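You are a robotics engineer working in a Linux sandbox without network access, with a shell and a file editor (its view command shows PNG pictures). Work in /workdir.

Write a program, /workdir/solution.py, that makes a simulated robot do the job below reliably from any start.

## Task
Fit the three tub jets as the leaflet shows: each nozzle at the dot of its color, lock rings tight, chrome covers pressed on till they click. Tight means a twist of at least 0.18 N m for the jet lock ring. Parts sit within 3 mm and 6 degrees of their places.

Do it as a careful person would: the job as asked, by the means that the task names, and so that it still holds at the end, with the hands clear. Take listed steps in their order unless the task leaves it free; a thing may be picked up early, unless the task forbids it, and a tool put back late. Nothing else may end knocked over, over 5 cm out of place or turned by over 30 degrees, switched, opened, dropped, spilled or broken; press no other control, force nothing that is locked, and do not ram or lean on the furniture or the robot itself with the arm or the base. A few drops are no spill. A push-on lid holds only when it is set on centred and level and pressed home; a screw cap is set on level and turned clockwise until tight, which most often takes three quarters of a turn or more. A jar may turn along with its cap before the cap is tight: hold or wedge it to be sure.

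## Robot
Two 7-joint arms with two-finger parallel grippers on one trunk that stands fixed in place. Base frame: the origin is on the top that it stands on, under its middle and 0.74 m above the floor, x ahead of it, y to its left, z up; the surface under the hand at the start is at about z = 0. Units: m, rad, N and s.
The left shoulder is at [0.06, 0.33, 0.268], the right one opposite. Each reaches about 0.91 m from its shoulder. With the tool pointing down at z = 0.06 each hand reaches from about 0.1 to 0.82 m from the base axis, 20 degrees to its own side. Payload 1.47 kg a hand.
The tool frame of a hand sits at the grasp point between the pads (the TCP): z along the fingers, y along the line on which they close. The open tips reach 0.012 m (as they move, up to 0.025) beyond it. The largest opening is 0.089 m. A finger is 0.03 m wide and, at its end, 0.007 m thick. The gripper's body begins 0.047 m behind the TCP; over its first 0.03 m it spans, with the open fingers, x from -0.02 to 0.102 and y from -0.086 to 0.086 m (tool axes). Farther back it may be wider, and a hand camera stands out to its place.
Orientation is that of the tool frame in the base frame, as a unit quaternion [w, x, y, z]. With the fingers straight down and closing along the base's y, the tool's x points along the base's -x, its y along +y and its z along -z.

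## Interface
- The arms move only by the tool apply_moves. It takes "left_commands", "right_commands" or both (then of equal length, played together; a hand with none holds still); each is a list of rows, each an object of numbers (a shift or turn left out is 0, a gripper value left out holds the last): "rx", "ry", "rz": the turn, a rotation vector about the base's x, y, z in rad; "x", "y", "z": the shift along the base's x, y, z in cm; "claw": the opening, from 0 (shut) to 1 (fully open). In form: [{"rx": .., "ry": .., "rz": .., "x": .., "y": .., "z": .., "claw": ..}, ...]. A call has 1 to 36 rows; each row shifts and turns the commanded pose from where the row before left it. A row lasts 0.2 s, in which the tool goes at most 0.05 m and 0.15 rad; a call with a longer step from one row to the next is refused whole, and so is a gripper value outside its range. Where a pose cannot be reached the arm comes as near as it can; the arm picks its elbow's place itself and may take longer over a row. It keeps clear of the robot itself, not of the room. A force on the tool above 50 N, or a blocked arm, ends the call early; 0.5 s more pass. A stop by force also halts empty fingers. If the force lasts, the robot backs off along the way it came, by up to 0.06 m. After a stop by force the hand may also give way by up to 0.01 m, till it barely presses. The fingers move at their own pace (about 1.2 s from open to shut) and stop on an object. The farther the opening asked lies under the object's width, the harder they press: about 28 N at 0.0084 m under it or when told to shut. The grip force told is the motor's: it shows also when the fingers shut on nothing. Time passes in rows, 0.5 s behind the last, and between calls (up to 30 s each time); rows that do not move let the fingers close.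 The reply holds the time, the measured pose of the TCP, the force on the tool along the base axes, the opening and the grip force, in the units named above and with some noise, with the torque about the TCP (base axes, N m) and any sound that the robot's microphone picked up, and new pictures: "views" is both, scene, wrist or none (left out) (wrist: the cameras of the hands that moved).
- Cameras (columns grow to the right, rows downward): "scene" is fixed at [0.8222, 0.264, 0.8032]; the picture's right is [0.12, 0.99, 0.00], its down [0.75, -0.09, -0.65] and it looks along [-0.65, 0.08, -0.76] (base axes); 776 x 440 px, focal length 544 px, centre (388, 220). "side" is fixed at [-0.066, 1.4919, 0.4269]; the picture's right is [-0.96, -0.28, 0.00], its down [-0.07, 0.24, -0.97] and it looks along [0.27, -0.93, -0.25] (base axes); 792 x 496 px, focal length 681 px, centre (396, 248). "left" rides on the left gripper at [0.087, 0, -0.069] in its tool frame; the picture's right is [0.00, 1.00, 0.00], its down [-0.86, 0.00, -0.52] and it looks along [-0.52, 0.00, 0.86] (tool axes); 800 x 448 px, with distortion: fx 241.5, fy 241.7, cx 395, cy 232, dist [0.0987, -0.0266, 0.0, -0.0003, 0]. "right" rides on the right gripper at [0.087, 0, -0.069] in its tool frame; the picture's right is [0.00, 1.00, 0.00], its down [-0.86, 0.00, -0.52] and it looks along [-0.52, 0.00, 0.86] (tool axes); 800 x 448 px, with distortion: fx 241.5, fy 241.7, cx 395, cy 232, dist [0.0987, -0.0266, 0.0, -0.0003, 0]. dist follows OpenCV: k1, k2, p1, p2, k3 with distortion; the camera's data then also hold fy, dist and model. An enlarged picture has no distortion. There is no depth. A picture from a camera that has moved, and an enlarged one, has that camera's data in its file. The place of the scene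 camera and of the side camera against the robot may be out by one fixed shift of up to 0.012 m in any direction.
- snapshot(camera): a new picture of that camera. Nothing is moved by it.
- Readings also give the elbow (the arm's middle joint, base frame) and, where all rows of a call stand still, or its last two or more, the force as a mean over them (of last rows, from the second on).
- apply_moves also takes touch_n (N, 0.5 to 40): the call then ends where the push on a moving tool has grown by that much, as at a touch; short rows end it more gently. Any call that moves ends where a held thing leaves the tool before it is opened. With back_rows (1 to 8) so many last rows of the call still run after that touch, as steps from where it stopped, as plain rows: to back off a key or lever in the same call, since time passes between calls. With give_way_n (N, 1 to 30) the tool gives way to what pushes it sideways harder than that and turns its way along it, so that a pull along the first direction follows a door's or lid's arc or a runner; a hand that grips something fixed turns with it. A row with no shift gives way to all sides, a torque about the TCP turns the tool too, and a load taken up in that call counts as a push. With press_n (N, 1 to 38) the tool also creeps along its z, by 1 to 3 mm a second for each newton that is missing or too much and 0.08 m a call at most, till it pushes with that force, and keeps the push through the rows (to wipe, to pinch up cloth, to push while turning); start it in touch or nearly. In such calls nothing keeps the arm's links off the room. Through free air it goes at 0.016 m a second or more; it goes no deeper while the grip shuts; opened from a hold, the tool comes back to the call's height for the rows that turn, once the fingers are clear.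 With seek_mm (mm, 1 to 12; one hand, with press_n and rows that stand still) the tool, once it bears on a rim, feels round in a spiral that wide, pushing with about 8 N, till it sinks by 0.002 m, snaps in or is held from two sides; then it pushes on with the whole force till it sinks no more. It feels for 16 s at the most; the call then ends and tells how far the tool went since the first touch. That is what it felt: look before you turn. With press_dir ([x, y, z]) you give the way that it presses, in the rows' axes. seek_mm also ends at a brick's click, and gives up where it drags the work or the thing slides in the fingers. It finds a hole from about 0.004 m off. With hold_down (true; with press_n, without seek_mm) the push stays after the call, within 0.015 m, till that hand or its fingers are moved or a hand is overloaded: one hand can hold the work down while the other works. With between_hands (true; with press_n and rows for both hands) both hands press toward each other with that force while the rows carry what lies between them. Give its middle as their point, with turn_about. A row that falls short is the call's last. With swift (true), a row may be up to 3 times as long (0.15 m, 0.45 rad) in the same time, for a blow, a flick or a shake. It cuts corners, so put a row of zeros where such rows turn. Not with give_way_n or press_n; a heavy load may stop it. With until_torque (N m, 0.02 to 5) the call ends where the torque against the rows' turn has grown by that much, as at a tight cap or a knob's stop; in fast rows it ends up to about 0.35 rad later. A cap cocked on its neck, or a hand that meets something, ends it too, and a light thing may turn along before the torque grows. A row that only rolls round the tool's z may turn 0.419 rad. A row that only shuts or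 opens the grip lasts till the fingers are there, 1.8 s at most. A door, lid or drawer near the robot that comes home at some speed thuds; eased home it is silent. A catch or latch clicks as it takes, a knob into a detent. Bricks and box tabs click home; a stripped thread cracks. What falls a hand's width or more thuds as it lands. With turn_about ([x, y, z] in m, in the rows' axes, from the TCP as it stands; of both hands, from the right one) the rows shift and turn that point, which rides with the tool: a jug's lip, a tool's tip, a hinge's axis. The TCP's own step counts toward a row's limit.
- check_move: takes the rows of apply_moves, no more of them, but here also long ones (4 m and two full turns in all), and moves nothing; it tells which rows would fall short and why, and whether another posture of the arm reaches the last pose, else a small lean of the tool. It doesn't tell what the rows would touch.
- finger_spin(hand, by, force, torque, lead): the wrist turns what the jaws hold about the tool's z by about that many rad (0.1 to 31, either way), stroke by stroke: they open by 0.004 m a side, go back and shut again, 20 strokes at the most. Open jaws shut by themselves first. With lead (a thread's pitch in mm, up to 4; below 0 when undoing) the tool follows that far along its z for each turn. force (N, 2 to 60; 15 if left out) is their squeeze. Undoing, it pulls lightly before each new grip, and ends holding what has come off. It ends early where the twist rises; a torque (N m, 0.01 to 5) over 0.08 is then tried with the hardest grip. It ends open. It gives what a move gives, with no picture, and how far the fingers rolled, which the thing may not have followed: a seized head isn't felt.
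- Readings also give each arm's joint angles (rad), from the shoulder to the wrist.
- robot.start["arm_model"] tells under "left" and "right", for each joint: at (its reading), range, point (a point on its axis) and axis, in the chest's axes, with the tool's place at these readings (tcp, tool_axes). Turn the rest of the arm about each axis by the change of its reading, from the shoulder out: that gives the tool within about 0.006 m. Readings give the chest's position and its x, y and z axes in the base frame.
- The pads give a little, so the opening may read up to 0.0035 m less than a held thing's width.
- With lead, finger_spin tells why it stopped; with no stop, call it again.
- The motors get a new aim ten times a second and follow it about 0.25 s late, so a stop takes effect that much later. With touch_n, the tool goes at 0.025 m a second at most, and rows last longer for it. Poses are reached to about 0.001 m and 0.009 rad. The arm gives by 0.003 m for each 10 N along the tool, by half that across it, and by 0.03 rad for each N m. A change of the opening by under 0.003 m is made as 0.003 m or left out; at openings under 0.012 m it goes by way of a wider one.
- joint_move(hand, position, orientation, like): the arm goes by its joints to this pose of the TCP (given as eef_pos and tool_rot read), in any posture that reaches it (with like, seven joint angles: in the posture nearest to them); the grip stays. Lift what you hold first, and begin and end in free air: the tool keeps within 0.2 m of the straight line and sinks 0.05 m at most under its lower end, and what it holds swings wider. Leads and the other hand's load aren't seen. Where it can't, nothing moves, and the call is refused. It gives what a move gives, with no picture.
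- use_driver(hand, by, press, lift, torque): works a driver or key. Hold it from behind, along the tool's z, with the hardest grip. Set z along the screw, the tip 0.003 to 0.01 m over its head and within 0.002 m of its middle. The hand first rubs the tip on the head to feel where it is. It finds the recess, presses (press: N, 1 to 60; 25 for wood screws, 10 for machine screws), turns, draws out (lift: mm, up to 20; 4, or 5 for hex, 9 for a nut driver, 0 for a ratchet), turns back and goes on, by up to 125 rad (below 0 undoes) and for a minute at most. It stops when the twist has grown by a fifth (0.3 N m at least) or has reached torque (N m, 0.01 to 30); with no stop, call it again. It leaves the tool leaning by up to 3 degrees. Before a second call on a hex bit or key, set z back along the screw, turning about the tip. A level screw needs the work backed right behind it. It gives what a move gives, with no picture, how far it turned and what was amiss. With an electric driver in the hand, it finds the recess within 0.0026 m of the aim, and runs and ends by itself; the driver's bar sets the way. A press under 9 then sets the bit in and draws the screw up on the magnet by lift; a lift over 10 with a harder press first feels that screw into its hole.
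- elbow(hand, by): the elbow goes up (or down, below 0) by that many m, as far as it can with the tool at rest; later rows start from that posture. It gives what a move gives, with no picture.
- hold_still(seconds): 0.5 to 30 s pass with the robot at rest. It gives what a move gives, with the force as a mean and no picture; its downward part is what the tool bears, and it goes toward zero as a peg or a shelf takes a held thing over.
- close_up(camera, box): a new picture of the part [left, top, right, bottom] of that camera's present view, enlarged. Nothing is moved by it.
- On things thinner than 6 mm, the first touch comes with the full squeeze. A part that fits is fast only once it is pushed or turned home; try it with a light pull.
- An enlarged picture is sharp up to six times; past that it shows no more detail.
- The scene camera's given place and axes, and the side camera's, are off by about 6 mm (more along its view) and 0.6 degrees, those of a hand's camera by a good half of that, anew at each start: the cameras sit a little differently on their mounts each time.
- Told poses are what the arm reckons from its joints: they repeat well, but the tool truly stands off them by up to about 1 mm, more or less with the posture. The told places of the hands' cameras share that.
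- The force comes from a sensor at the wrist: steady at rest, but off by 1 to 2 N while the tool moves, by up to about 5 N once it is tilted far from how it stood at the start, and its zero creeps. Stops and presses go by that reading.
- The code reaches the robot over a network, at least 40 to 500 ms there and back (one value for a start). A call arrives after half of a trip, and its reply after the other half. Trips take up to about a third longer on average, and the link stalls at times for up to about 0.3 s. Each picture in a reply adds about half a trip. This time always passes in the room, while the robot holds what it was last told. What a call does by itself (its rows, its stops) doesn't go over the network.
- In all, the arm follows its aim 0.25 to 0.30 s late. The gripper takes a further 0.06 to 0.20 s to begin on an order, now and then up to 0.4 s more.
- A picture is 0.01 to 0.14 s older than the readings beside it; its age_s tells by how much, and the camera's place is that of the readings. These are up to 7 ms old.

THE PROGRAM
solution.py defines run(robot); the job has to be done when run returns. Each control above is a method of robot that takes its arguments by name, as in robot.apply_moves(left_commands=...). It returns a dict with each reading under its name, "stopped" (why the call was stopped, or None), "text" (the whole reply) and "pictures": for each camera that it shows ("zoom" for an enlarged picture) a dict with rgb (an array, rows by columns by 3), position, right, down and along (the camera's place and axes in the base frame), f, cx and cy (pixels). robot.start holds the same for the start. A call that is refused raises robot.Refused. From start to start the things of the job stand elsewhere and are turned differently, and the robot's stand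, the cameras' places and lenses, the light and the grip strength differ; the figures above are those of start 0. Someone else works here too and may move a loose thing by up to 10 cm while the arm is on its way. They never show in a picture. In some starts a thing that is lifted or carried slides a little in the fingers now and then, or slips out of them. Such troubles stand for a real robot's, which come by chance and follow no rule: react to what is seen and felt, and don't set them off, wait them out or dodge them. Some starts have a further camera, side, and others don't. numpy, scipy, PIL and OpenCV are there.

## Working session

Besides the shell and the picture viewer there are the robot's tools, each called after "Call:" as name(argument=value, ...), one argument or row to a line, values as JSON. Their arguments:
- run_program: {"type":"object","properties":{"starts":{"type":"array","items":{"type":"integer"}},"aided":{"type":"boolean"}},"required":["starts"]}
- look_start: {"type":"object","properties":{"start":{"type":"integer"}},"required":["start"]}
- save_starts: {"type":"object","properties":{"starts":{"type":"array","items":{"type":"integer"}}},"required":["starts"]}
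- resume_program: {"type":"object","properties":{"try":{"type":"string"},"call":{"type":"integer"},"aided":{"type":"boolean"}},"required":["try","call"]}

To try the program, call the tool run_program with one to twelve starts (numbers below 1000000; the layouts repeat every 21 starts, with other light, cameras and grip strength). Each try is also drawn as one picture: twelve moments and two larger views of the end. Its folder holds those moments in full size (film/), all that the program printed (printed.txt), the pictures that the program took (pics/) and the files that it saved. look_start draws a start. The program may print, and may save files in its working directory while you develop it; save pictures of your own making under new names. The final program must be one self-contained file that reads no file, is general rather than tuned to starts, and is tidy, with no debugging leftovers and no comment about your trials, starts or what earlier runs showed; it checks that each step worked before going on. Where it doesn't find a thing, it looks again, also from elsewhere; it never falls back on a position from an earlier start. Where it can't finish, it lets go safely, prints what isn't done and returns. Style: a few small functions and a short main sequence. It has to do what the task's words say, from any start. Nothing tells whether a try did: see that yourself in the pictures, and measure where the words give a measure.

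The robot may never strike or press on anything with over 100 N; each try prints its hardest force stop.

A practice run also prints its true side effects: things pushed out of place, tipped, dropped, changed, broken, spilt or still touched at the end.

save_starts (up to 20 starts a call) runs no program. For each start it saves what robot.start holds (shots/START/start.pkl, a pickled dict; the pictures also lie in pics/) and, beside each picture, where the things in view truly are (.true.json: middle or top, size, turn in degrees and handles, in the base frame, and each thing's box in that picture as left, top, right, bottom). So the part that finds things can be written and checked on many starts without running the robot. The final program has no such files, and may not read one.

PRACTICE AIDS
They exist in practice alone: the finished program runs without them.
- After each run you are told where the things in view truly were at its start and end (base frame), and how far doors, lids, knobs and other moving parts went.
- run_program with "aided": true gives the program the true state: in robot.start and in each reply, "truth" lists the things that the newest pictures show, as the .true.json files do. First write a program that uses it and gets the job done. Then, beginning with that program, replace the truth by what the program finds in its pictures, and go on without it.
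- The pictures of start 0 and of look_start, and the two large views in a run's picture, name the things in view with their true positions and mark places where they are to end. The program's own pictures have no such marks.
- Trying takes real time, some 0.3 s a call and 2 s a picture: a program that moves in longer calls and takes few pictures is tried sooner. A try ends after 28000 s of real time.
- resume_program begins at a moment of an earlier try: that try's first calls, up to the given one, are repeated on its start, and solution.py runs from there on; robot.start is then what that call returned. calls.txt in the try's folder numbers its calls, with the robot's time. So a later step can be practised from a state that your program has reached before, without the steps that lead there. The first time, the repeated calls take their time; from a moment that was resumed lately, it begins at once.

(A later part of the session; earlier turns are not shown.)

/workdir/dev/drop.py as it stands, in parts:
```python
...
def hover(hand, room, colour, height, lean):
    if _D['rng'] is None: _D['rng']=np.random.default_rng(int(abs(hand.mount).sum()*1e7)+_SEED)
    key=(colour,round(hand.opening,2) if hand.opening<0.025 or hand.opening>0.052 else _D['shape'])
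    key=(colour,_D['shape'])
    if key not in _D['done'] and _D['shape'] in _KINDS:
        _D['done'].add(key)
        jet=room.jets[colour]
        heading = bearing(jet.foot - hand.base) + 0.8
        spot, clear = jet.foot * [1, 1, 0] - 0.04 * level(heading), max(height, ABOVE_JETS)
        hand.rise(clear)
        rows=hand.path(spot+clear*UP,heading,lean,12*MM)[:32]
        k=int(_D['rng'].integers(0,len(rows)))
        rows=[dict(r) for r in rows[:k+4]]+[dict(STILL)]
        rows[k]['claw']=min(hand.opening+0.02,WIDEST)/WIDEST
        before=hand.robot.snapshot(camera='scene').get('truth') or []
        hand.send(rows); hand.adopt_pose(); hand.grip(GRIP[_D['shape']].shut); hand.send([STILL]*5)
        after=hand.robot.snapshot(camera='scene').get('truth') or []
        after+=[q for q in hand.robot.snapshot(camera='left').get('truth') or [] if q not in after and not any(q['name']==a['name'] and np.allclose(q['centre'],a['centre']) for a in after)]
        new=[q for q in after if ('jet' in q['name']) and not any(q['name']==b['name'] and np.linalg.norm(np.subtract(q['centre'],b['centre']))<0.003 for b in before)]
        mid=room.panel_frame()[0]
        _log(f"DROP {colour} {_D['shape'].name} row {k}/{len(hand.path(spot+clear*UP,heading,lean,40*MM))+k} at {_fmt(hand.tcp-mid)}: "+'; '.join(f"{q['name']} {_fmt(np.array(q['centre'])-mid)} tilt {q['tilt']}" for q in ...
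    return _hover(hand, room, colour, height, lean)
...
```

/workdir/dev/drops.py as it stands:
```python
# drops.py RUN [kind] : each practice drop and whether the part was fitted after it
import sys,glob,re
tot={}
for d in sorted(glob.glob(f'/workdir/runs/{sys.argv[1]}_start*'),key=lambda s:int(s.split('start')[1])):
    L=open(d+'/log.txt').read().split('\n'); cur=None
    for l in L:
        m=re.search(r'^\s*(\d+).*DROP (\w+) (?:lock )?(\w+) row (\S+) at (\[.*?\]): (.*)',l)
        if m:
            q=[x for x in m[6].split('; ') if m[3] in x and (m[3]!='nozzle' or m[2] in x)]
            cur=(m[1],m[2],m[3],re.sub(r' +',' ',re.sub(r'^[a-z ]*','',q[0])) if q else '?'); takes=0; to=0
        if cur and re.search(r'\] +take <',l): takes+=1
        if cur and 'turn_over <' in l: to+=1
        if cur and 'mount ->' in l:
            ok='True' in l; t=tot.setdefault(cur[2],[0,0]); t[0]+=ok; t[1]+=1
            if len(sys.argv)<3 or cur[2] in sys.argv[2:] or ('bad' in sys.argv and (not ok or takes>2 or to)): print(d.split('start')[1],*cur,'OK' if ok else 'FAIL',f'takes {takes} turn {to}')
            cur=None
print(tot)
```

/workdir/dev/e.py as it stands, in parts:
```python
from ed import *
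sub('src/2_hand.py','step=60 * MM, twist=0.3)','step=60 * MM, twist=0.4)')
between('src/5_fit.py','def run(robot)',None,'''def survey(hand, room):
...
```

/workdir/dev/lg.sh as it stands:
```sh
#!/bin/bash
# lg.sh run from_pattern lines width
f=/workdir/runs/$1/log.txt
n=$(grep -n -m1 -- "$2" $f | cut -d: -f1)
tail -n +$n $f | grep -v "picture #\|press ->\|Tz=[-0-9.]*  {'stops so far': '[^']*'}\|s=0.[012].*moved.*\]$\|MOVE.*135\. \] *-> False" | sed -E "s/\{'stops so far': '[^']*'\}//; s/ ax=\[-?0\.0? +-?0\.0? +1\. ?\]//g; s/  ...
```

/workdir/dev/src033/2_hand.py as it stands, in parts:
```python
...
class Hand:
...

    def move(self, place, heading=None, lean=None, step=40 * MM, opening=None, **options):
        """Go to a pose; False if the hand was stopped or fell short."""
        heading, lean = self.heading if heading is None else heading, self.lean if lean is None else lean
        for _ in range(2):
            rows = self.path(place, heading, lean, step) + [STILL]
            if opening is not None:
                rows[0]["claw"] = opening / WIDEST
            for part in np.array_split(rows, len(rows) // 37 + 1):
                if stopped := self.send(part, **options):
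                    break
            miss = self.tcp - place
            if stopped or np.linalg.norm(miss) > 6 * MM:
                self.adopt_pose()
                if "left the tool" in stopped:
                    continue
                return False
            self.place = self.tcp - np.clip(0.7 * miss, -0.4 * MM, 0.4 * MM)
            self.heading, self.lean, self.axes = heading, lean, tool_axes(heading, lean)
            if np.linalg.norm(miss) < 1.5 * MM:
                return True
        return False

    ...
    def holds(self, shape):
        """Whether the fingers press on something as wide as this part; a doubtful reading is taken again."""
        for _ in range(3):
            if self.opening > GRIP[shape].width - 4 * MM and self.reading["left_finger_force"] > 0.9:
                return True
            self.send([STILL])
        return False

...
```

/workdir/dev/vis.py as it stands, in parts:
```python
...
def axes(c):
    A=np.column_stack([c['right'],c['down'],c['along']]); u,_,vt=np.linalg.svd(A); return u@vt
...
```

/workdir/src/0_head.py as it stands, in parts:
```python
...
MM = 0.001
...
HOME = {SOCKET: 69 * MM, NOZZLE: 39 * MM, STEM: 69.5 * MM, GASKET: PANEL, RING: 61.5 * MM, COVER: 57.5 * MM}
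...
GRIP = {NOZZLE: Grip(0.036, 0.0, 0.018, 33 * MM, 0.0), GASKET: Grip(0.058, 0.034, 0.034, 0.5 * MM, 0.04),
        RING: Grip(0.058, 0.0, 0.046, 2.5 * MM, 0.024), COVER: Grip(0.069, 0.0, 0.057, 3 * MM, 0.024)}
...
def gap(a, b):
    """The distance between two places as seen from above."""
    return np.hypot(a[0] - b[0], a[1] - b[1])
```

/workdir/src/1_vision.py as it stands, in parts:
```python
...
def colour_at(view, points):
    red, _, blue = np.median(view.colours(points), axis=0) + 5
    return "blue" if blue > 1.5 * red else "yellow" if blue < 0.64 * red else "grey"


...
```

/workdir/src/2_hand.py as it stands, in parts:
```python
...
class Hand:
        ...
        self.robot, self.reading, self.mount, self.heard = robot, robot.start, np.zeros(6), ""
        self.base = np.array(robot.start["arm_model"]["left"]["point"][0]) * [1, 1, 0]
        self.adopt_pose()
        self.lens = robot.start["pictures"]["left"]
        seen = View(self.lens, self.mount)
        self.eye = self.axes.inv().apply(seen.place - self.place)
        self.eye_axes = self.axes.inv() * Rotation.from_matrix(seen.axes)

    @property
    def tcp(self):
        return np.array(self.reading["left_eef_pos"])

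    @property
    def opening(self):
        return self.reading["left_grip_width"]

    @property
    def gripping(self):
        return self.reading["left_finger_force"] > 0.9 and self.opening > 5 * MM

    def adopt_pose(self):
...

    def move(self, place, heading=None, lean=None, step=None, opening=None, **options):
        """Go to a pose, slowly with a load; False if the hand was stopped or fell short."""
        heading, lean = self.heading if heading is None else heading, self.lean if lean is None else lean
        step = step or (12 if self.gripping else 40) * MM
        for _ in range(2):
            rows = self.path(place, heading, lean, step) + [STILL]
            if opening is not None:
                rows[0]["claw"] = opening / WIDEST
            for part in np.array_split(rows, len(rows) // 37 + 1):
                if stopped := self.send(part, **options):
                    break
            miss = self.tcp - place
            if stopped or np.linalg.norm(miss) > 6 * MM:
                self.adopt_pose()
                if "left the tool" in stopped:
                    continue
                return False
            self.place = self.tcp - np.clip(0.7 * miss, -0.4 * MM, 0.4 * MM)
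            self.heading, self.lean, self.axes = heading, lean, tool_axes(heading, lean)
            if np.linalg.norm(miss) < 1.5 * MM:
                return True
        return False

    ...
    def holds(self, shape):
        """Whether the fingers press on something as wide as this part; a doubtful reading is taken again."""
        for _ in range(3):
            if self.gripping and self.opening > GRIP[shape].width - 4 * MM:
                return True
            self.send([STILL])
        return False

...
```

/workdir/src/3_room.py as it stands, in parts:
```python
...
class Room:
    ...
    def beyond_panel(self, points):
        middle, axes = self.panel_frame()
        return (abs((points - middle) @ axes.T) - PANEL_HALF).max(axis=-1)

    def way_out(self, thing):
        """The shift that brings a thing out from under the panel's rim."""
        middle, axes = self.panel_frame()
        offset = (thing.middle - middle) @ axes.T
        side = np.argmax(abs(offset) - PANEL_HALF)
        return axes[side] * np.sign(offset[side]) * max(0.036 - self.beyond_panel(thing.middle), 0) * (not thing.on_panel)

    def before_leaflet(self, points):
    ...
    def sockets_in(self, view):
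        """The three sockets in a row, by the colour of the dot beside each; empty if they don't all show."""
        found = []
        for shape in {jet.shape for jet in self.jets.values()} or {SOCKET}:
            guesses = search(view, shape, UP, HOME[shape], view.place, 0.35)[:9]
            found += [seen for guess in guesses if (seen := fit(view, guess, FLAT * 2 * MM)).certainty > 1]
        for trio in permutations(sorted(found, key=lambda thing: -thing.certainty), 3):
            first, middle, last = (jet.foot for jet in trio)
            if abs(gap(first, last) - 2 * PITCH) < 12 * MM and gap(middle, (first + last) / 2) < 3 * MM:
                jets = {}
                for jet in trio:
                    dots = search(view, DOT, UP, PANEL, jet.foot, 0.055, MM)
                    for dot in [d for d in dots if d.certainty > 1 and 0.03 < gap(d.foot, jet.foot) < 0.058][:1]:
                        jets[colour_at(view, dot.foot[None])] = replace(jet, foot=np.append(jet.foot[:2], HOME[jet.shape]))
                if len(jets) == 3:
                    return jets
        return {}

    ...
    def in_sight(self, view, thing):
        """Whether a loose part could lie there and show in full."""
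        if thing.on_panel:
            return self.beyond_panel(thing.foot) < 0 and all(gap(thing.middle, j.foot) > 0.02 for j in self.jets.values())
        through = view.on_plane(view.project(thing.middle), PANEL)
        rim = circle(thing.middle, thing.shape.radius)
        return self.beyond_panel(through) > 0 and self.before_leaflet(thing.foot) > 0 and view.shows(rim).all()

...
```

Call:
run_program(
  starts=[0,3,4,6,7,9,12,19],
  aided=true,
)

```text
start 0: the program ran to its end; ended at 2360 s after 1117 calls; force stops 1, the hardest at 50 N; side effects: none; picture: runs/037_start0/film.png
truly, at the start (base frame, m): blue jet nozzle middle [0.22, 0.669, 0.035], turned -157.0 degrees; jet gasket middle [0.213, 0.135, 0.017], turned -90.0 degrees; yellow jet nozzle middle [0.161, 0.568, 0.035], turned 11.0 degrees; jet gasket middle [0.258, 0.05, 0.017], turned -90.0 degrees; grey jet nozzle middle [0.257, 0.575, 0.035], turned 31.0 degrees; jet gasket middle [0.303, 0.135, 0.017], turned -90.0 degrees; jet lock ring middle [0.429, 0.598, 0.015], turned -170.0 degrees; chrome jet cover middle [0.382, 0.286, 0.021], turned 135.0 degrees; jet lock ring middle [0.427, 0.499, 0.015], turned 41.0 degrees; chrome jet cover middle [0.408, 0.16, 0.021], turned -16.0 degrees; jet lock ring middle [0.409, 0.407, 0.015], turned -1.0 degrees; chrome jet cover middle [0.408, 0.04, 0.021], turned -62.0 degrees; teal pajama top middle [0.31, -0.228, 0.022], its own corners (two of the hem, then the upper outer ends) [[0.333, -0.279, 0.003], [0.304, -0.224, 0.002], [0.372, -0.196, 0.001], [0.195, -0.272, 0.002]], the middle of its top edge [0.275, -0.183, 0.002], 22% lying open
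truly, at the end (base frame, m): 
Not done on the grey jet: gasket, lock ring, cover.

start 3: the program ran to its end; ended at 2670 s after 1044 calls; force stops 0; side effects: jet nozzle0 on the floor; picture: runs/037_start3/film.png
truly, at the start (base frame, m): blue jet nozzle middle [0.268, 0.575, 0.035], turned -179.0 degrees; jet gasket middle [0.213, 0.035, 0.017], turned -90.0 degrees; yellow jet nozzle middle [0.11, 0.499, 0.014], turned -85.0 degrees; jet gasket middle [0.258, -0.05, 0.017], turned -90.0 degrees; grey jet nozzle middle [0.265, 0.501, 0.035], turned 9.0 degrees; jet gasket middle [0.303, 0.035, 0.017], turned -90.0 degrees; jet lock ring middle [0.443, 0.498, 0.015], turned 42.0 degrees; chrome jet cover middle [0.424, 0.179, 0.021], turned -139.0 degrees; jet lock ring middle [0.403, 0.415, 0.015], turned -90.0 degrees; chrome jet cover middle [0.375, 0.09, 0.021], turned 170.0 degrees; jet lock ring middle [0.374, 0.33, 0.015], turned -111.0 degrees; chrome jet cover middle [0.436, -0.002, 0.021], turned -111.0 degrees; jet panel middle [0.253, 0.25, 0.039], turned -90.0 degrees; tub jets board middle [0.328, 0.25, 0.007], turned -90.0 degrees; tub jets leaflet middle [0.6, 0.25, 0.133], turned -90.0 degrees
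truly, at the end (base frame, m): blue jet nozzle middle [-0.061, 1.138, -0.726], turned 37.0 degrees; jet gasket middle [0.253, 0.25, 0.059], turned -66.0 degrees; yellow jet nozzle middle [0.253, 0.25, 0.067], turned -112.0 degrees; jet gasket middle [0.264, 0.027, 0.031], turned -8.0 degrees; grey jet nozzle middle [0.253, 0.149, 0.067], turned -103.0 degrees; jet gasket middle [0.253, 0.149, 0.06], turned -76.0 degrees; jet lock ring middle [0.253, 0.249, 0.069], turned 136.0 degrees; chrome jet cover middle [0.253, 0.149, 0.071], turned -96.0 degrees; jet lock ring middle [0.253, 0.149, 0.069], turned -101.0 degrees; chrome jet cover middle [0.253, 0.25, 0.071], turned 47.0 degrees; jet lock ring middle [0.355, 0.215, 0.015], turned -69.0 degrees; chrome jet cover middle [0.46, 0.07, 0.021], turned -26.0 degrees; jet panel middle [0.253, 0.249, 0.039], turned -90.0 degrees; tub jets board middle [0.328, 0.25, 0.007], turned -90.0 degrees; teal pajama top middle [0.31, -0.328, 0.022], its own corners (two of the hem, then the upper outer ends) [[0.333, -0.379, 0.003], [0.304, -0.324, 0.002], [0.372, -0.296, 0.001], [0.195, -0.372, 0.002]], the middle of its top edge [0.275, -0.283, 0.002], 22% lying open; tub jets leaflet middle [0.6, 0.25, 0.133], turned -90.0 degrees
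Not done on the blue jet: nozzle, gasket, lock ring, cover.

start 4: the program ran to its end; ended at 2457 s after 1248 calls; force stops 0; side effects: none; picture: runs/037_start4/film.png
truly, at the start (base frame, m): blue jet nozzle middle [0.317, 0.634, 0.035], turned -142.0 degrees; jet gasket middle [0.213, 0.135, 0.017], turned -90.0 degrees; yellow jet nozzle middle [0.226, 0.596, 0.035], turned -45.0 degrees; jet gasket middle [0.258, 0.05, 0.017], turned -90.0 degrees; grey jet nozzle middle [0.307, 0.58, 0.035], turned 31.0 degrees; jet gasket middle [0.303, 0.135, 0.017], turned -90.0 degrees; jet lock ring middle [0.403, 0.6, 0.015], turned -90.0 degrees; chrome jet cover middle [0.375, 0.293, 0.021], turned 8.0 degrees; jet lock ring middle [0.412, 0.516, 0.015], turned -90.0 degrees; chrome jet cover middle [0.431, 0.133, 0.021], turned -157.0 degrees; jet lock ring middle [0.403, 0.43, 0.015], turned -90.0 degrees; chrome jet cover middle [0.41, 0.042, 0.021], turned -21.0 degrees; tub jets leaflet middle [0.6, 0.35, 0.133], turned -90.0 degrees; jet panel middle [0.253, 0.35, 0.039], turned -90.0 degrees; teal pajama top middle [0.31, -0.228, 0.022], its own corners (two of the hem, then the upper outer ends) [[0.333, -0.279, 0.003], [0.304, -0.224, 0.002], [0.372, -0.196, 0.001], [0.195, -0.272, 0.002]], the middle of its top edge [0.275, -0.183, 0.002], 22% lying open; folded pajama top middle [0.577, -0.264, 0.031], turned 1.0 degrees
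truly, at the end (base frame, m): blue jet nozzle middle [0.253, 0.451, 0.067], turned -108.0 degrees; jet gasket middle [0.254, 0.35, 0.059], turned -30.0 degrees; yellow jet nozzle middle [0.253, 0.35, 0.067], turned -106.0 degrees; jet gasket middle [0.28, 0.178, 0.029], turned 90.0 degrees; grey jet nozzle middle [0.253, 0.25, 0.067], turned 34.0 degrees; jet lock ring middle [0.253, 0.35, 0.069], turned -54.0 degrees; chrome jet cover middle [0.407, 0.361, 0.036], turned -112.0 degrees; jet lock ring middle [0.253, 0.25, 0.069], turned -106.0 degrees; chrome jet cover middle [0.253, 0.25, 0.071], turned -79.0 degrees; jet lock ring middle [0.336, 0.28, 0.015], turned -111.0 degrees; chrome jet cover middle [0.253, 0.35, 0.071], turned 77.0 degrees; jet panel middle [0.253, 0.35, 0.039], turned -90.0 degrees; tub jets board middle [0.328, 0.35, 0.007], turned -90.0 degrees; teal pajama top middle [0.31, -0.228, 0.022], its own corners (two of the hem, then the upper outer ends) [[0.333, -0.279, 0.003], [0.304, -0.224, 0.002], [0.372, -0.196, 0.001], [0.195, -0.272, 0.002]], the middle of its top edge [0.275, -0.183, 0.002], 22% lying open; tub jets leaflet middle [0.6, 0.35, 0.133], turned -90.0 degrees; folded pajama top middle [0.577, -0.264, 0.031], turned 1.0 degrees
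Not done on the blue jet: gasket, lock ring, cover.

start 6: the program ran to its end; ended at 3299 s after 1889 calls; force stops 0; side effects: none; picture: runs/037_start6/film.png
truly, at the start (base frame, m): blue jet nozzle middle [0.195, 0.656, 0.035], turned 29.0 degrees; jet gasket middle [0.213, 0.135, 0.017], turned -90.0 degrees; yellow jet nozzle middle [0.108, 0.438, 0.028], turned 43.0 degrees; jet gasket middle [0.258, 0.05, 0.017], turned -90.0 degrees; grey jet nozzle middle [0.196, 0.564, 0.035], turned -50.0 degrees; jet gasket middle [0.303, 0.135, 0.017], turned -90.0 degrees; jet lock ring middle [0.403, 0.6, 0.015], turned -90.0 degrees; chrome jet cover middle [0.403, 0.28, 0.021], turned -90.0 degrees; jet lock ring middle [0.368, 0.53, 0.015], turned 172.0 degrees; chrome jet cover middle [0.403, 0.19, 0.021], turned -90.0 degrees; jet lock ring middle [0.361, 0.404, 0.015], turned 3.0 degrees; chrome jet cover middle [0.378, 0.075, 0.021], turned -137.0 degrees; jet panel middle [0.253, 0.35, 0.039], turned -90.0 degrees; tub jets board middle [0.328, 0.35, 0.007], turned -90.0 degrees; tub jets leaflet middle [0.6, 0.35, 0.133], turned -90.0 degrees; teal pajama top middle [0.31, -0.228, 0.022], its own corners (two of the hem, then the upper outer ends) [[0.333, -0.279, 0.003], [0.304, -0.224, 0.002], [0.372, -0.196, 0.001], [0.195, -0.272, 0.002]], the middle of its top edge [0.275, -0.183, 0.002], 22% lying open
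truly, at the end (base frame, m): blue jet nozzle middle [0.253, 0.45, 0.067], turned -14.0 degrees; jet gasket middle [0.253, 0.251, 0.059], turned -89.0 degrees; yellow jet nozzle middle [0.252, 0.35, 0.067], turned -60.0 degrees; jet gasket middle [0.253, 0.35, 0.059], turned -29.0 degrees; grey jet nozzle middle [0.252, 0.25, 0.067], turned 68.0 degrees; jet gasket middle [0.253, 0.45, 0.059], turned 9.0 degrees; jet lock ring middle [0.252, 0.35, 0.069], turned 107.0 degrees; chrome jet cover middle [0.288, 0.169, 0.036], turned 99.0 degrees; jet lock ring middle [0.252, 0.25, 0.069], turned 156.0 degrees; chrome jet cover middle [0.252, 0.25, 0.071], turned -47.0 degrees; jet lock ring middle [0.253, 0.45, 0.069], turned 97.0 degrees; chrome jet cover middle [0.253, 0.35, 0.071], turned 17.0 degrees; teal pajama top middle [0.31, -0.228, 0.022], its own corners (two of the hem, then the upper outer ends) [[0.333, -0.279, 0.003], [0.304, -0.224, 0.002], [0.372, -0.196, 0.001], [0.195, -0.272, 0.002]], the middle of its top edge [0.275, -0.183, 0.002], 22% lying open; folded pajama top middle [0.577, -0.264, 0.031], turned 1.0 degrees; folded pajama top middle [0.576, -0.256, 0.01], turned -1.0 degrees
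Not done on the blue jet: cover.

start 7: the program ran to its end; ended at 2348 s after 1148 calls; force stops 0; side effects: jet nozzle1 on the floor; picture: runs/037_start7/film.png
truly, at the start (base frame, m): blue jet nozzle middle [0.265, 0.509, 0.035], turned -124.0 degrees; jet gasket middle [0.213, 0.035, 0.017], turned -90.0 degrees; yellow jet nozzle middle [0.162, 0.489, 0.035], turned -63.0 degrees; jet gasket middle [0.258, -0.05, 0.017], turned -90.0 degrees; grey jet nozzle middle [0.211, 0.467, 0.035], turned -109.0 degrees; jet gasket middle [0.303, 0.035, 0.017], turned -90.0 degrees; jet lock ring middle [0.377, 0.488, 0.015], turned -156.0 degrees; chrome jet cover middle [0.376, 0.196, 0.021], turned -10.0 degrees; jet lock ring middle [0.437, 0.411, 0.015], turned -94.0 degrees; chrome jet cover middle [0.383, 0.093, 0.021], turned -73.0 degrees; jet lock ring middle [0.384, 0.319, 0.015], turned -47.0 degrees; chrome jet cover middle [0.444, -0.059, 0.021], turned 70.0 degrees; tub jets leaflet middle [0.6, 0.25, 0.133], turned -90.0 degrees; jet panel middle [0.253, 0.25, 0.039], turned -90.0 degrees; tub jets board middle [0.328, 0.25, 0.007], turned -90.0 degrees
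truly, at the end (base frame, m): blue jet nozzle middle [0.252, 0.35, 0.067], turned -83.0 degrees; jet gasket middle [0.254, 0.35, 0.059], turned 81.0 degrees; yellow jet nozzle middle [-0.18, 0.473, -0.726], turned -80.0 degrees; jet gasket middle [0.253, 0.15, 0.059], turned -76.0 degrees; grey jet nozzle middle [0.253, 0.15, 0.067], turned 48.0 degrees; jet gasket middle [0.27, 0.067, 0.01], turned -117.0 degrees; jet lock ring middle [0.253, 0.15, 0.069], turned 173.0 degrees; chrome jet cover middle [0.253, 0.15, 0.071], turned 152.0 degrees; jet lock ring middle [0.345, 0.282, 0.015], turned 159.0 degrees; chrome jet cover middle [0.253, 0.35, 0.071], turned 22.0 degrees; jet lock ring middle [0.253, 0.35, 0.069], turned 125.0 degrees; chrome jet cover middle [0.405, -0.025, 0.021], turned 80.0 degrees; jet panel middle [0.253, 0.25, 0.039], turned -90.0 degrees; tub jets board middle [0.328, 0.25, 0.007], turned -90.0 degrees; teal pajama top middle [0.31, -0.328, 0.022], its own corners (two of the hem, then the upper outer ends) [[0.333, -0.379, 0.003], [0.304, -0.324, 0.002], [0.372, -0.296, 0.001], [0.195, -0.372, 0.002]], the middle of its top edge [0.275, -0.283, 0.002], 22% lying open; tub jets leaflet middle [0.6, 0.25, 0.133], turned -90.0 degrees
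Not done on the yellow jet: nozzle, gasket, lock ring, cover.

start 9: the program ran to its end; ended at 3462 s after 1411 calls; force stops 0; side effects: none; picture: runs/037_start9/film.png
truly, at the start (base frame, m): blue jet nozzle middle [0.181, 0.778, 0.028], turned -10.0 degrees; jet gasket middle [0.213, 0.135, 0.017], turned -90.0 degrees; yellow jet nozzle middle [0.235, 0.56, 0.035], turned 1.0 degrees; jet gasket middle [0.258, 0.05, 0.017], turned -90.0 degrees; grey jet nozzle middle [0.33, 0.559, 0.035], turned 42.0 degrees; jet gasket middle [0.303, 0.135, 0.017], turned -90.0 degrees; jet lock ring middle [0.403, 0.6, 0.015], turned -90.0 degrees; chrome jet cover middle [0.403, 0.28, 0.021], turned -90.0 degrees; jet lock ring middle [0.397, 0.525, 0.015], turned 56.0 degrees; chrome jet cover middle [0.405, 0.211, 0.021], turned 0.0 degrees; jet lock ring middle [0.419, 0.447, 0.015], turned 5.0 degrees; chrome jet cover middle [0.374, 0.11, 0.021], turned 5.0 degrees; teal pajama top middle [0.31, -0.228, 0.022], its own corners (two of the hem, then the upper outer ends) [[0.333, -0.279, 0.003], [0.304, -0.224, 0.002], [0.372, -0.196, 0.001], [0.195, -0.272, 0.002]], the middle of its top edge [0.275, -0.183, 0.002], 22% lying open; folded pajama top middle [0.577, -0.264, 0.031], turned 1.0 degrees; folded pajama top middle [0.576, -0.256, 0.01], turned -1.0 degrees; tub jets leaflet middle [0.6, 0.35, 0.133], turned -90.0 degrees
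truly, at the end (base frame, m): blue jet nozzle middle [0.254, 0.45, 0.067], turned 5.0 degrees; jet gasket middle [0.255, 0.451, 0.059], turned 36.0 degrees; yellow jet nozzle middle [0.254, 0.35, 0.067], turned -173.0 degrees; jet gasket middle [0.254, 0.35, 0.059], turned 170.0 degrees; grey jet nozzle middle [0.253, 0.25, 0.067], turned -51.0 degrees; jet lock ring middle [0.254, 0.35, 0.069], turned -74.0 degrees; chrome jet cover middle [0.254, 0.25, 0.071], turned -13.0 degrees; jet lock ring middle [0.253, 0.25, 0.069], turned 35.0 degrees; chrome jet cover middle [0.254, 0.45, 0.071], turned 97.0 degrees; jet lock ring middle [0.254, 0.45, 0.069], turned -120.0 degrees; chrome jet cover middle [0.254, 0.35, 0.071], turned 83.0 degrees; jet panel middle [0.254, 0.35, 0.039], turned -90.0 degrees; tub jets board middle [0.328, 0.35, 0.007], turned -90.0 degrees; teal pajama top middle [0.31, -0.228, 0.022], its own corners (two of the hem, then the upper outer ends) [[0.333, -0.279, 0.003], [0.304, -0.224, 0.002], [0.372, -0.196, 0.001], [0.195, -0.272, 0.002]], the middle of its top edge [0.275, -0.183, 0.002], 22% lying open; tub jets leaflet middle [0.6, 0.35, 0.133], turned -90.0 degrees; folded pajama top middle [0.577, -0.264, 0.031], turned 1.0 degrees

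start 12: the program ran to its end; ended at 2751 s after 1179 calls; force stops 0; side effects: none; picture: runs/037_start12/film.png
truly, at the start (base frame, m): blue jet nozzle middle [0.234, 0.638, 0.035], turned -11.0 degrees; jet gasket middle [0.213, 0.135, 0.017], turned -90.0 degrees; yellow jet nozzle middle [0.109, 0.53, 0.028], turned 115.0 degrees; jet gasket middle [0.258, 0.05, 0.017], turned -90.0 degrees; grey jet nozzle middle [0.26, 0.584, 0.035], turned 103.0 degrees; jet gasket middle [0.303, 0.135, 0.017], turned -90.0 degrees; jet lock ring middle [0.403, 0.6, 0.015], turned -90.0 degrees; chrome jet cover middle [0.376, 0.296, 0.021], turned 8.0 degrees; jet lock ring middle [0.403, 0.515, 0.015], turned -90.0 degrees; chrome jet cover middle [0.403, 0.19, 0.021], turned -90.0 degrees; jet lock ring middle [0.421, 0.426, 0.015], turned -24.0 degrees; chrome jet cover middle [0.379, 0.08, 0.021], turned -117.0 degrees; teal pajama top middle [0.31, -0.228, 0.022], its own corners (two of the hem, then the upper outer ends) [[0.333, -0.279, 0.003], [0.304, -0.224, 0.002], [0.372, -0.196, 0.001], [0.195, -0.272, 0.002]], the middle of its top edge [0.275, -0.183, 0.002], 22% lying open
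truly, at the end (base frame, m): blue jet nozzle middle [0.254, 0.451, 0.067], turned 11.0 degrees; jet gasket middle [0.254, 0.45, 0.059], turned -72.0 degrees; yellow jet nozzle middle [0.254, 0.35, 0.067], turned 162.0 degrees; jet gasket middle [0.258, 0.05, 0.017], turned -90.0 degrees; grey jet nozzle middle [0.36, 0.476, 0.021], turned 67.0 degrees; jet gasket middle [0.254, 0.35, 0.059], turned -156.0 degrees; jet lock ring middle [0.352, 0.427, 0.015], turned -83.0 degrees; chrome jet cover middle [0.385, 0.369, 0.021], turned 110.0 degrees; jet lock ring middle [0.254, 0.35, 0.069], turned 163.0 degrees; chrome jet cover middle [0.254, 0.45, 0.071], turned 13.0 degrees; jet lock ring middle [0.254, 0.45, 0.069], turned 14.0 degrees; chrome jet cover middle [0.254, 0.35, 0.071], turned -15.0 degrees; jet panel middle [0.254, 0.35, 0.039], turned -90.0 degrees; tub jets board middle [0.328, 0.35, 0.007], turned -90.0 degrees; teal pajama top middle [0.31, -0.228, 0.022], its own corners (two of the hem, then the upper outer ends) [[0.333, -0.279, 0.003], [0.304, -0.224, 0.002], [0.372, -0.196, 0.001], [0.195, -0.272, 0.002]], the middle of its top edge [0.275, -0.183, 0.002], 22% lying open; tub jets leaflet middle [0.604, 0.346, 0.133], turned -90.0 degrees
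Not done on the grey jet: nozzle, gasket, lock ring, cover.

start 19: the program ran to its end; ended at 3512 s after 1512 calls; force stops 0; side effects: none; picture: runs/037_start19/film.png
truly, at the start (base frame, m): blue jet nozzle middle [0.276, 0.751, 0.014], turned -5.0 degrees; jet gasket middle [0.213, 0.135, 0.017], turned -90.0 degrees; yellow jet nozzle middle [0.117, 0.508, 0.014], turned -92.0 degrees; jet gasket middle [0.258, 0.05, 0.017], turned -90.0 degrees; grey jet nozzle middle [0.308, 0.602, 0.035], turned -79.0 degrees; jet gasket middle [0.303, 0.135, 0.017], turned -90.0 degrees; jet lock ring middle [0.405, 0.573, 0.015], turned -78.0 degrees; chrome jet cover middle [0.443, 0.279, 0.021], turned -31.0 degrees; jet lock ring middle [0.397, 0.497, 0.015], turned 85.0 degrees; chrome jet cover middle [0.403, 0.19, 0.021], turned -90.0 degrees; jet lock ring middle [0.394, 0.414, 0.015], turned 0.0 degrees; chrome jet cover middle [0.414, 0.059, 0.021], turned -38.0 degrees; tub jets leaflet middle [0.6, 0.35, 0.133], turned -90.0 degrees; tub jets board middle [0.328, 0.35, 0.007], turned -90.0 degrees; jet panel middle [0.253, 0.35, 0.039], turned -90.0 degrees; teal pajama top middle [0.31, -0.228, 0.022], its own corners (two of the hem, then the upper outer ends) [[0.333, -0.279, 0.003], [0.304, -0.224, 0.002], [0.372, -0.196, 0.001], [0.195, -0.272, 0.002]], the middle of its top edge [0.275, -0.183, 0.002], 22% lying open
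truly, at the end (base frame, m): blue jet nozzle middle [0.251, 0.451, 0.067], turned -101.0 degrees; jet gasket middle [0.25, 0.157, 0.013], turned 66.0 degrees; yellow jet nozzle middle [0.342, 0.418, 0.021], turned -78.0 degrees; jet gasket middle [0.258, 0.05, 0.017], turned -90.0 degrees; grey jet nozzle middle [0.299, 0.434, 0.021], turned 177.0 degrees; jet gasket middle [0.251, 0.451, 0.059], turned -12.0 degrees; jet lock ring middle [0.405, 0.573, 0.015], turned -78.0 degrees; chrome jet cover middle [0.251, 0.451, 0.071], turned 84.0 degrees; jet lock ring middle [0.251, 0.451, 0.069], turned 129.0 degrees; chrome jet cover middle [0.403, 0.19, 0.021], turned -90.0 degrees; jet lock ring middle [0.301, 0.489, 0.065], turned 169.0 degrees; chrome jet cover middle [0.414, 0.059, 0.021], turned -38.0 degrees; jet panel middle [0.252, 0.351, 0.039], turned -90.0 degrees; tub jets board middle [0.328, 0.35, 0.007], turned -90.0 degrees; teal pajama top middle [0.31, -0.228, 0.022], its own corners (two of the hem, then the upper outer ends) [[0.333, -0.279, 0.003], [0.304, -0.224, 0.002], [0.372, -0.196, 0.001], [0.195, -0.272, 0.002]], the middle of its top edge [0.275, -0.183, 0.002], 22% lying open; tub jets leaflet middle [0.6, 0.35, 0.133], turned -90.0 degrees
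Not done on the yellow jet: nozzle, gasket, lock ring, cover.
Not done on the grey jet: nozzle, gasket, lock ring, cover.
```

```bash
cd /workdir; python3 dev/drops.py 037 nozzle bad; grep -h "its limit" runs/037*/log.txt | cut -c1-200 | head -4; grep -l CRASH runs/037*/log.txt
```

```text
0 45 blue nozzle [-14.2 284.2 35. ] tilt 0 OK takes 1 turn 0
0 103 yellow nozzle [-67.1 286.4 21. ] tilt 90 OK takes 5 turn 0
0 235 grey nozzle [-32. 258.8 21. ] tilt 90 OK takes 2 turn 0
0 718 blue ring [15.9 64.2 71. ] tilt 17 OK takes 3 turn 0
3 41 blue nozzle [-312.7 888.2 -726. ] tilt 90 FAIL takes 0 turn 0
3 210 grey nozzle [162.3 7.2 21. ] tilt 90 OK takes 3 turn 0
3 355 yellow nozzle [ 26.1 305. 35. ] tilt 0 OK takes 1 turn 0
3 591 yellow gasket [ 10.8 -222.8 31. ] tilt 90 OK takes 2 turn 1
3 777 yellow ring [35.6 5.3 71. ] tilt 18 OK takes 2 turn 1
3 946 yellow cover [ 207.1 -179.6 21. ] tilt 180 OK takes 4 turn 1
4 55 grey nozzle [81.7 50.4 35. ] tilt 0 OK takes 1 turn 0
4 111 yellow nozzle [-18.3 225.4 21. ] tilt 90 OK takes 3 turn 0
4 209 blue nozzle [159.8 -21.5 21. ] tilt 90 OK takes 6 turn 0
4 412 yellow gasket [ 26.5 -172.3 29. ] tilt 118 OK takes 3 turn 1
4 1169 yellow cover [ 155.5 -262.4 21. ] tilt 0 OK takes 5 turn 0
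6 64 grey nozzle [-59.4 249.4 21. ] tilt 90 FAIL takes 12 turn 0
6 396 yellow nozzle [-298.5 123.5 14. ] tilt 90 FAIL takes 12 turn 0
6 680 blue nozzle [38.4 62.5 71. ] tilt 90 OK takes 3 turn 0
6 1357 yellow ring [106.1 2.1 23. ] tilt 24 OK takes 4 turn 2
6 1642 yellow cover [ 15.1 -55.8 83. ] tilt 31 OK takes 2 turn 1
7 37 blue nozzle [-31.8 260.4 21. ] tilt 90 OK takes 5 turn 0
7 161 yellow nozzle [-433.7 222.5 -726. ] tilt 90 FAIL takes 0 turn 0
7 286 grey nozzle [215.5 -2.5 21. ] tilt 90 OK takes 6 turn 0
7 583 grey gasket [ 18.6 -182.5 10. ] tilt 0 OK takes 5 turn 0
7 699 blue ring [12.4 65.6 71. ] tilt 18 FAIL takes 3 turn 0
9 60 grey nozzle [113.4 117.5 21. ] tilt 90 FAIL takes 12 turn 0
9 317 yellow nozzle [39.5 70.8 71. ] tilt 90 OK takes 3 turn 0
9 410 blue nozzle [-28.4 281.9 21. ] tilt 90 OK takes 3 turn 0
9 809 blue gasket [ 23.7 378.5 3. ] tilt 180 OK takes 4 turn 0
9 1102 blue ring [100.5 21.3 15. ] tilt 180 OK takes 2 turn 1
12 37 blue nozzle [ 71.8 255.8 21. ] tilt 90 OK takes 4 turn 0
12 148 yellow nozzle [-76.2 136. 35. ] tilt 0 OK takes 1 turn 0
12 206 grey nozzle [124.7 138.1 21. ] tilt 90 FAIL takes 12 turn 0
12 960 yellow ring [98.5 76.9 15. ] tilt 0 OK takes 2 turn 1
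19 59 grey nozzle [68.5 80.6 21. ] tilt 90 FAIL takes 12 turn 0
19 390 yellow nozzle [88.7 67.7 21. ] tilt 90 FAIL takes 0 turn 0
19 819 blue nozzle [12.8 90.9 98. ] tilt 0 OK takes 1 turn 0
19 1274 blue ring [13.8 64. 71. ] tilt 18 OK takes 3 turn 0
{'nozzle': [16, 24], 'gasket': [17, 17], 'ring': [16, 17], 'cover': [16, 16]}
457 [ 844.5]   apply 30 p=[255.3 348.9  87.7] w=0.0403 ff=0.5 F=[0.3, -1.2, 2.3] Tz=-0.01 row 13: the force on the tool passed its limit at 50 N (the readings are from after the stop) 
```

```bash
cd /workdir && dev/lg.sh 037_start12 "DROP grey nozzle" 400 150 | grep -v " scan \|check \|stand_up ->\|take ->" | head -24; echo; dev/lg.sh 037_start9 "DROP grey nozzle" 900 150 | grep -v " scan \|check \|stand_up ->\|take ->\|best_grip" | head -24
```

```text
206 DROP grey nozzle row 11/18 at [60.6 78.7 172.3]: grey jet nozzle [124.7 138.1 21.] tilt 90
208 fit <socket [253.1 249.9 69.] s=0.87> moved [0. -0.4 0.]
211 set_on -> False
222 stand_up <nozzle grey [352. 498.6 20.3] ax=[0.92 -0.38 0.] s=0.42>
222 best_grip -> None
223 best_grip -> (-0.3933, 0)
223 take <nozzle grey [352. 498.6 20.3] ax=[0.92 -0.38 0.] s=0.42> -0.3933 0
225 apply 5 p=[395.8 480.3 89.4] w=0.0361 ff=0.1 F=[-0.4, -0.1, 0.1] 
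226 fit <nozzle grey [352.2 498.8 20.6] ax=[0.92 -0.38 0.] s=0.57> moved [0.2 0.2 0.3] err [-0.1 0.2 -0.4] tilt 90
228 apply 5 p=[396.4 481.2 46.9] w=0.0361 ff=0.1 F=[-0.5, -0.5, 1.1] row 13: touch 
234 stand_up <nozzle grey [352.3 500.2 19.9] ax=[0.92 -0.38 0.] s=0.40>
234 best_grip -> None
235 best_grip -> (2.7505, 0)
235 take <nozzle grey [352.3 500.2 19.9] ax=[0.92 -0.38 0.] s=0.40> 2.7505 0
237 apply 5 p=[395.5 481.9 89.6] w=0.0361 ff=0.2 F=[-0.3, -0.3, 0.1] 
238 fit <nozzle grey [352.9 500.1 21.2] ax=[0.93 -0.38 0.] s=0.57> moved [0.6 -0.1 1.3] err [0.7 -0.5 0.2] tilt 90
240 apply 5 p=[396.5 482.3 46.4] w=0.0361 ff=0.1 F=[-0.7, -0.3, 1.5] row 13: touch 
245 stand_up <nozzle grey [352.4 499.9 19.5] ax=[0.93 -0.38 0.] s=0.40>
245 best_grip -> None
246 best_grip -> (-0.3880, -0.3000)
246 take <nozzle grey [352.4 499.9 19.5] ax=[0.93 -0.38 0.] s=0.40> -0.3880 -0.3000
248 apply 5 p=[402.7 479.2 90.] w=0.0361 ff=0.1 F=[-0.2, 0.1, 0.4] 
249 apply 5 p=[402.4 479.2 88.8] w=0.0361 ff=0.1 F=[-0.1, -0.1, 0.4] 
250 fit <nozzle grey [352.8 499.8 20.7] ax=[0.93 -0.38 0.] s=0.57> moved [0.5 -0.1 1.1] err [0.6 -0.7 -0.3] tilt 90

60 DROP grey nozzle row 4/13 at [93.5 119.7 172.8]: grey jet nozzle [113.4 117.5 21.] tilt 90; jet lock ring [172.4 92.5 15.] tilt 0
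62 fit <socket [253.2 249.9 69.] s=0.87> moved [-0.4 0.3 0.]
65 set_on -> False
76 stand_up <nozzle grey [350.2 490.3 19.9] ax=[0.62 -0.79 0.] s=0.49>
77 take <nozzle grey [350.2 490.3 19.9] ax=[0.62 -0.79 0.] s=0.49> -0.9058 0
79 apply 5 p=[378.7 453.5 89.] w=0.0358 ff=0.0 F=[0.2, -0.1, -0.2] 
80 fit <nozzle grey [350. 490.3 20.2] ax=[0.61 -0.79 0.] s=0.50> moved [-0.2 0. 0.3] err [0.1 0.4 -0.8] tilt 90
82 apply 5 p=[379.4 454.1 46.6] w=0.0358 ff=0.4 F=[0.8, 0.1, 0.8] row 13: touch 
87 stand_up <nozzle grey [350.4 490.6 19.6] ax=[0.61 -0.79 0.] s=0.48>
88 take <nozzle grey [350.4 490.6 19.6] ax=[0.61 -0.79 0.] s=0.48> 2.2327 0
90 apply 5 p=[379.7 453.7 88.6] w=0.0358 ff=0.1 F=[0.0, 0.2, -0.1] 
91 fit <nozzle grey [350.6 489.8 20.4] ax=[0.62 -0.79 0.] s=0.45> moved [0.2 -0.7 0.8] err [0.8 -0.1 -0.6] tilt 90
93 apply 5 p=[379.8 453.3 46.5] w=0.0358 ff=0.1 F=[0.2, 0.1, -1.0] row 13: touch 
99 stand_up <nozzle grey [350.1 490.4 20.] ax=[0.62 -0.79 0.] s=0.49>
100 take <nozzle grey [350.1 490.4 20.] ax=[0.62 -0.79 0.] s=0.49> -0.9064 -0.3000
102 apply 5 p=[383.2 447.9 88.6] w=0.0358 ff=0.0 F=[-0.2, 0.2, -0.5] 
103 fit <nozzle grey [349.9 490.5 20.6] ax=[0.61 -0.79 0.] s=0.61> moved [-0.2 0.1 0.5] err [0. 0.5 -0.4] tilt 90
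105 apply 5 p=[383.8 448.3 49.6] w=0.0358 ff=0.5 F=[0.3, 0.1, 0.4] row 12: touch 
110 stand_up <nozzle grey [350.3 490.4 19.7] ax=[0.61 -0.79 0.] s=0.49>
111 take <nozzle grey [350.3 490.4 19.7] ax=[0.61 -0.79 0.] s=0.49> 2.2322 0.3000
113 apply 5 p=[383.5 448.3 89.7] w=0.0358 ff=0.1 F=[0.3, 0.1, 0.1] 
114 fit <nozzle grey [350.3 490.2 20.3] ax=[0.62 -0.79 0.] s=0.45> moved [-0. -0.2 0.6] err [0.5 0.3 -0.7] tilt 90
116 apply 5 p=[384.3 448.5 49.6] w=0.0358 ff=0.1 F=[0.1, 0.2, 1.2] row 13: touch 
168 stand_up <nozzle grey [350.2 490.5 19.7] ax=[0.61 -0.79 0.] s=0.48>
```

View /workdir/runs/037_start19/film.png

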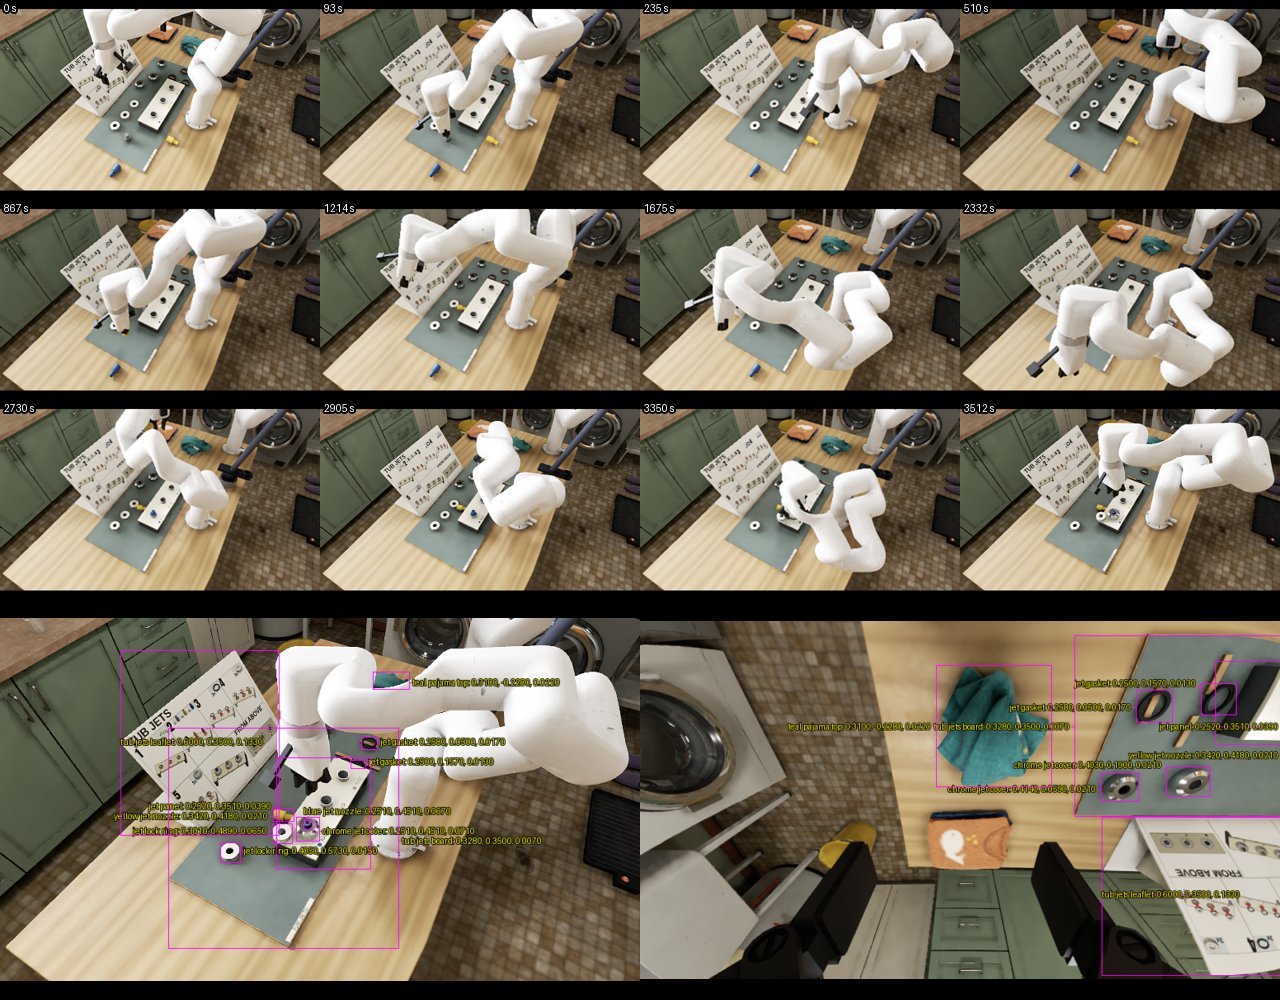

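```bash
cd /workdir && python3 - <<'E'
def sub(f,a,b):
    s=open(f).read(); assert s.count(a)==1,(f,a,s.count(a)); open(f,'w').write(s.replace(a,b))
sub('src/2_hand.py','''step=None, opening=None, **options):
        """Go to a pose, slowly with a load; False if the hand was stopped or fell short."""
        heading, lean = self.heading if heading is None else heading, self.lean if lean is None else lean
        step = step or (12 if self.gripping else 40) * MM
''','''step=40 * MM, opening=None, **options):
        """Go to a pose; False if the hand was stopped or fell short."""
        heading, lean = self.heading if heading is None else heading, self.lean if lean is None else lean
''')
sub('src/2_hand.py','''    @property
    def gripping(self):
        return self.reading["left_finger_force"] > 0.9 and self.opening > 5 * MM

''','')
sub('src/2_hand.py','''if self.gripping and self.opening > GRIP[shape].width - 4 * MM:''','''if self.opening > GRIP[shape].width - 4 * MM and self.reading["left_finger_force"] > 0.9:''')
sub('dev/drop.py','12*MM)[:32]','40*MM)')
sub('dev/drop.py','rows[:k+4]','rows[:k+2]')
sub('src/3_room.py','''        return axes[side] * np.sign(offset[side]) * max(0.036 - self.beyond_panel(thing.middle), 0) * (not thing.on_panel)
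''','''        depth = 0 if thing.on_panel else max(0.036 - self.beyond_panel(thing.middle), 0)
        return axes[side] * np.sign(offset[side]) * depth
''')
sub('src/3_room.py','''                        jets[colour_at(view, dot.foot[None])] = replace(jet, foot=np.append(jet.foot[:2], HOME[jet.shape]))
''','''                        foot = np.append(jet.foot[:2], HOME[jet.shape])
                        jets[colour_at(view, dot.foot[None])] = replace(jet, foot=foot)
''')
sub('src/3_room.py','''            return self.beyond_panel(thing.foot) < 0 and all(gap(thing.middle, j.foot) > 0.02 for j in self.jets.values())
''','''            free = all(gap(thing.middle, jet.foot) > 0.02 for jet in self.jets.values())
            return free and self.beyond_panel(thing.foot) < 0
''')
E
awk 'length>120{print FILENAME": "FNR": "length}' src/*.py; dev/build.sh log.py; python3 -c "import solution"
```

```text
(no output)
```

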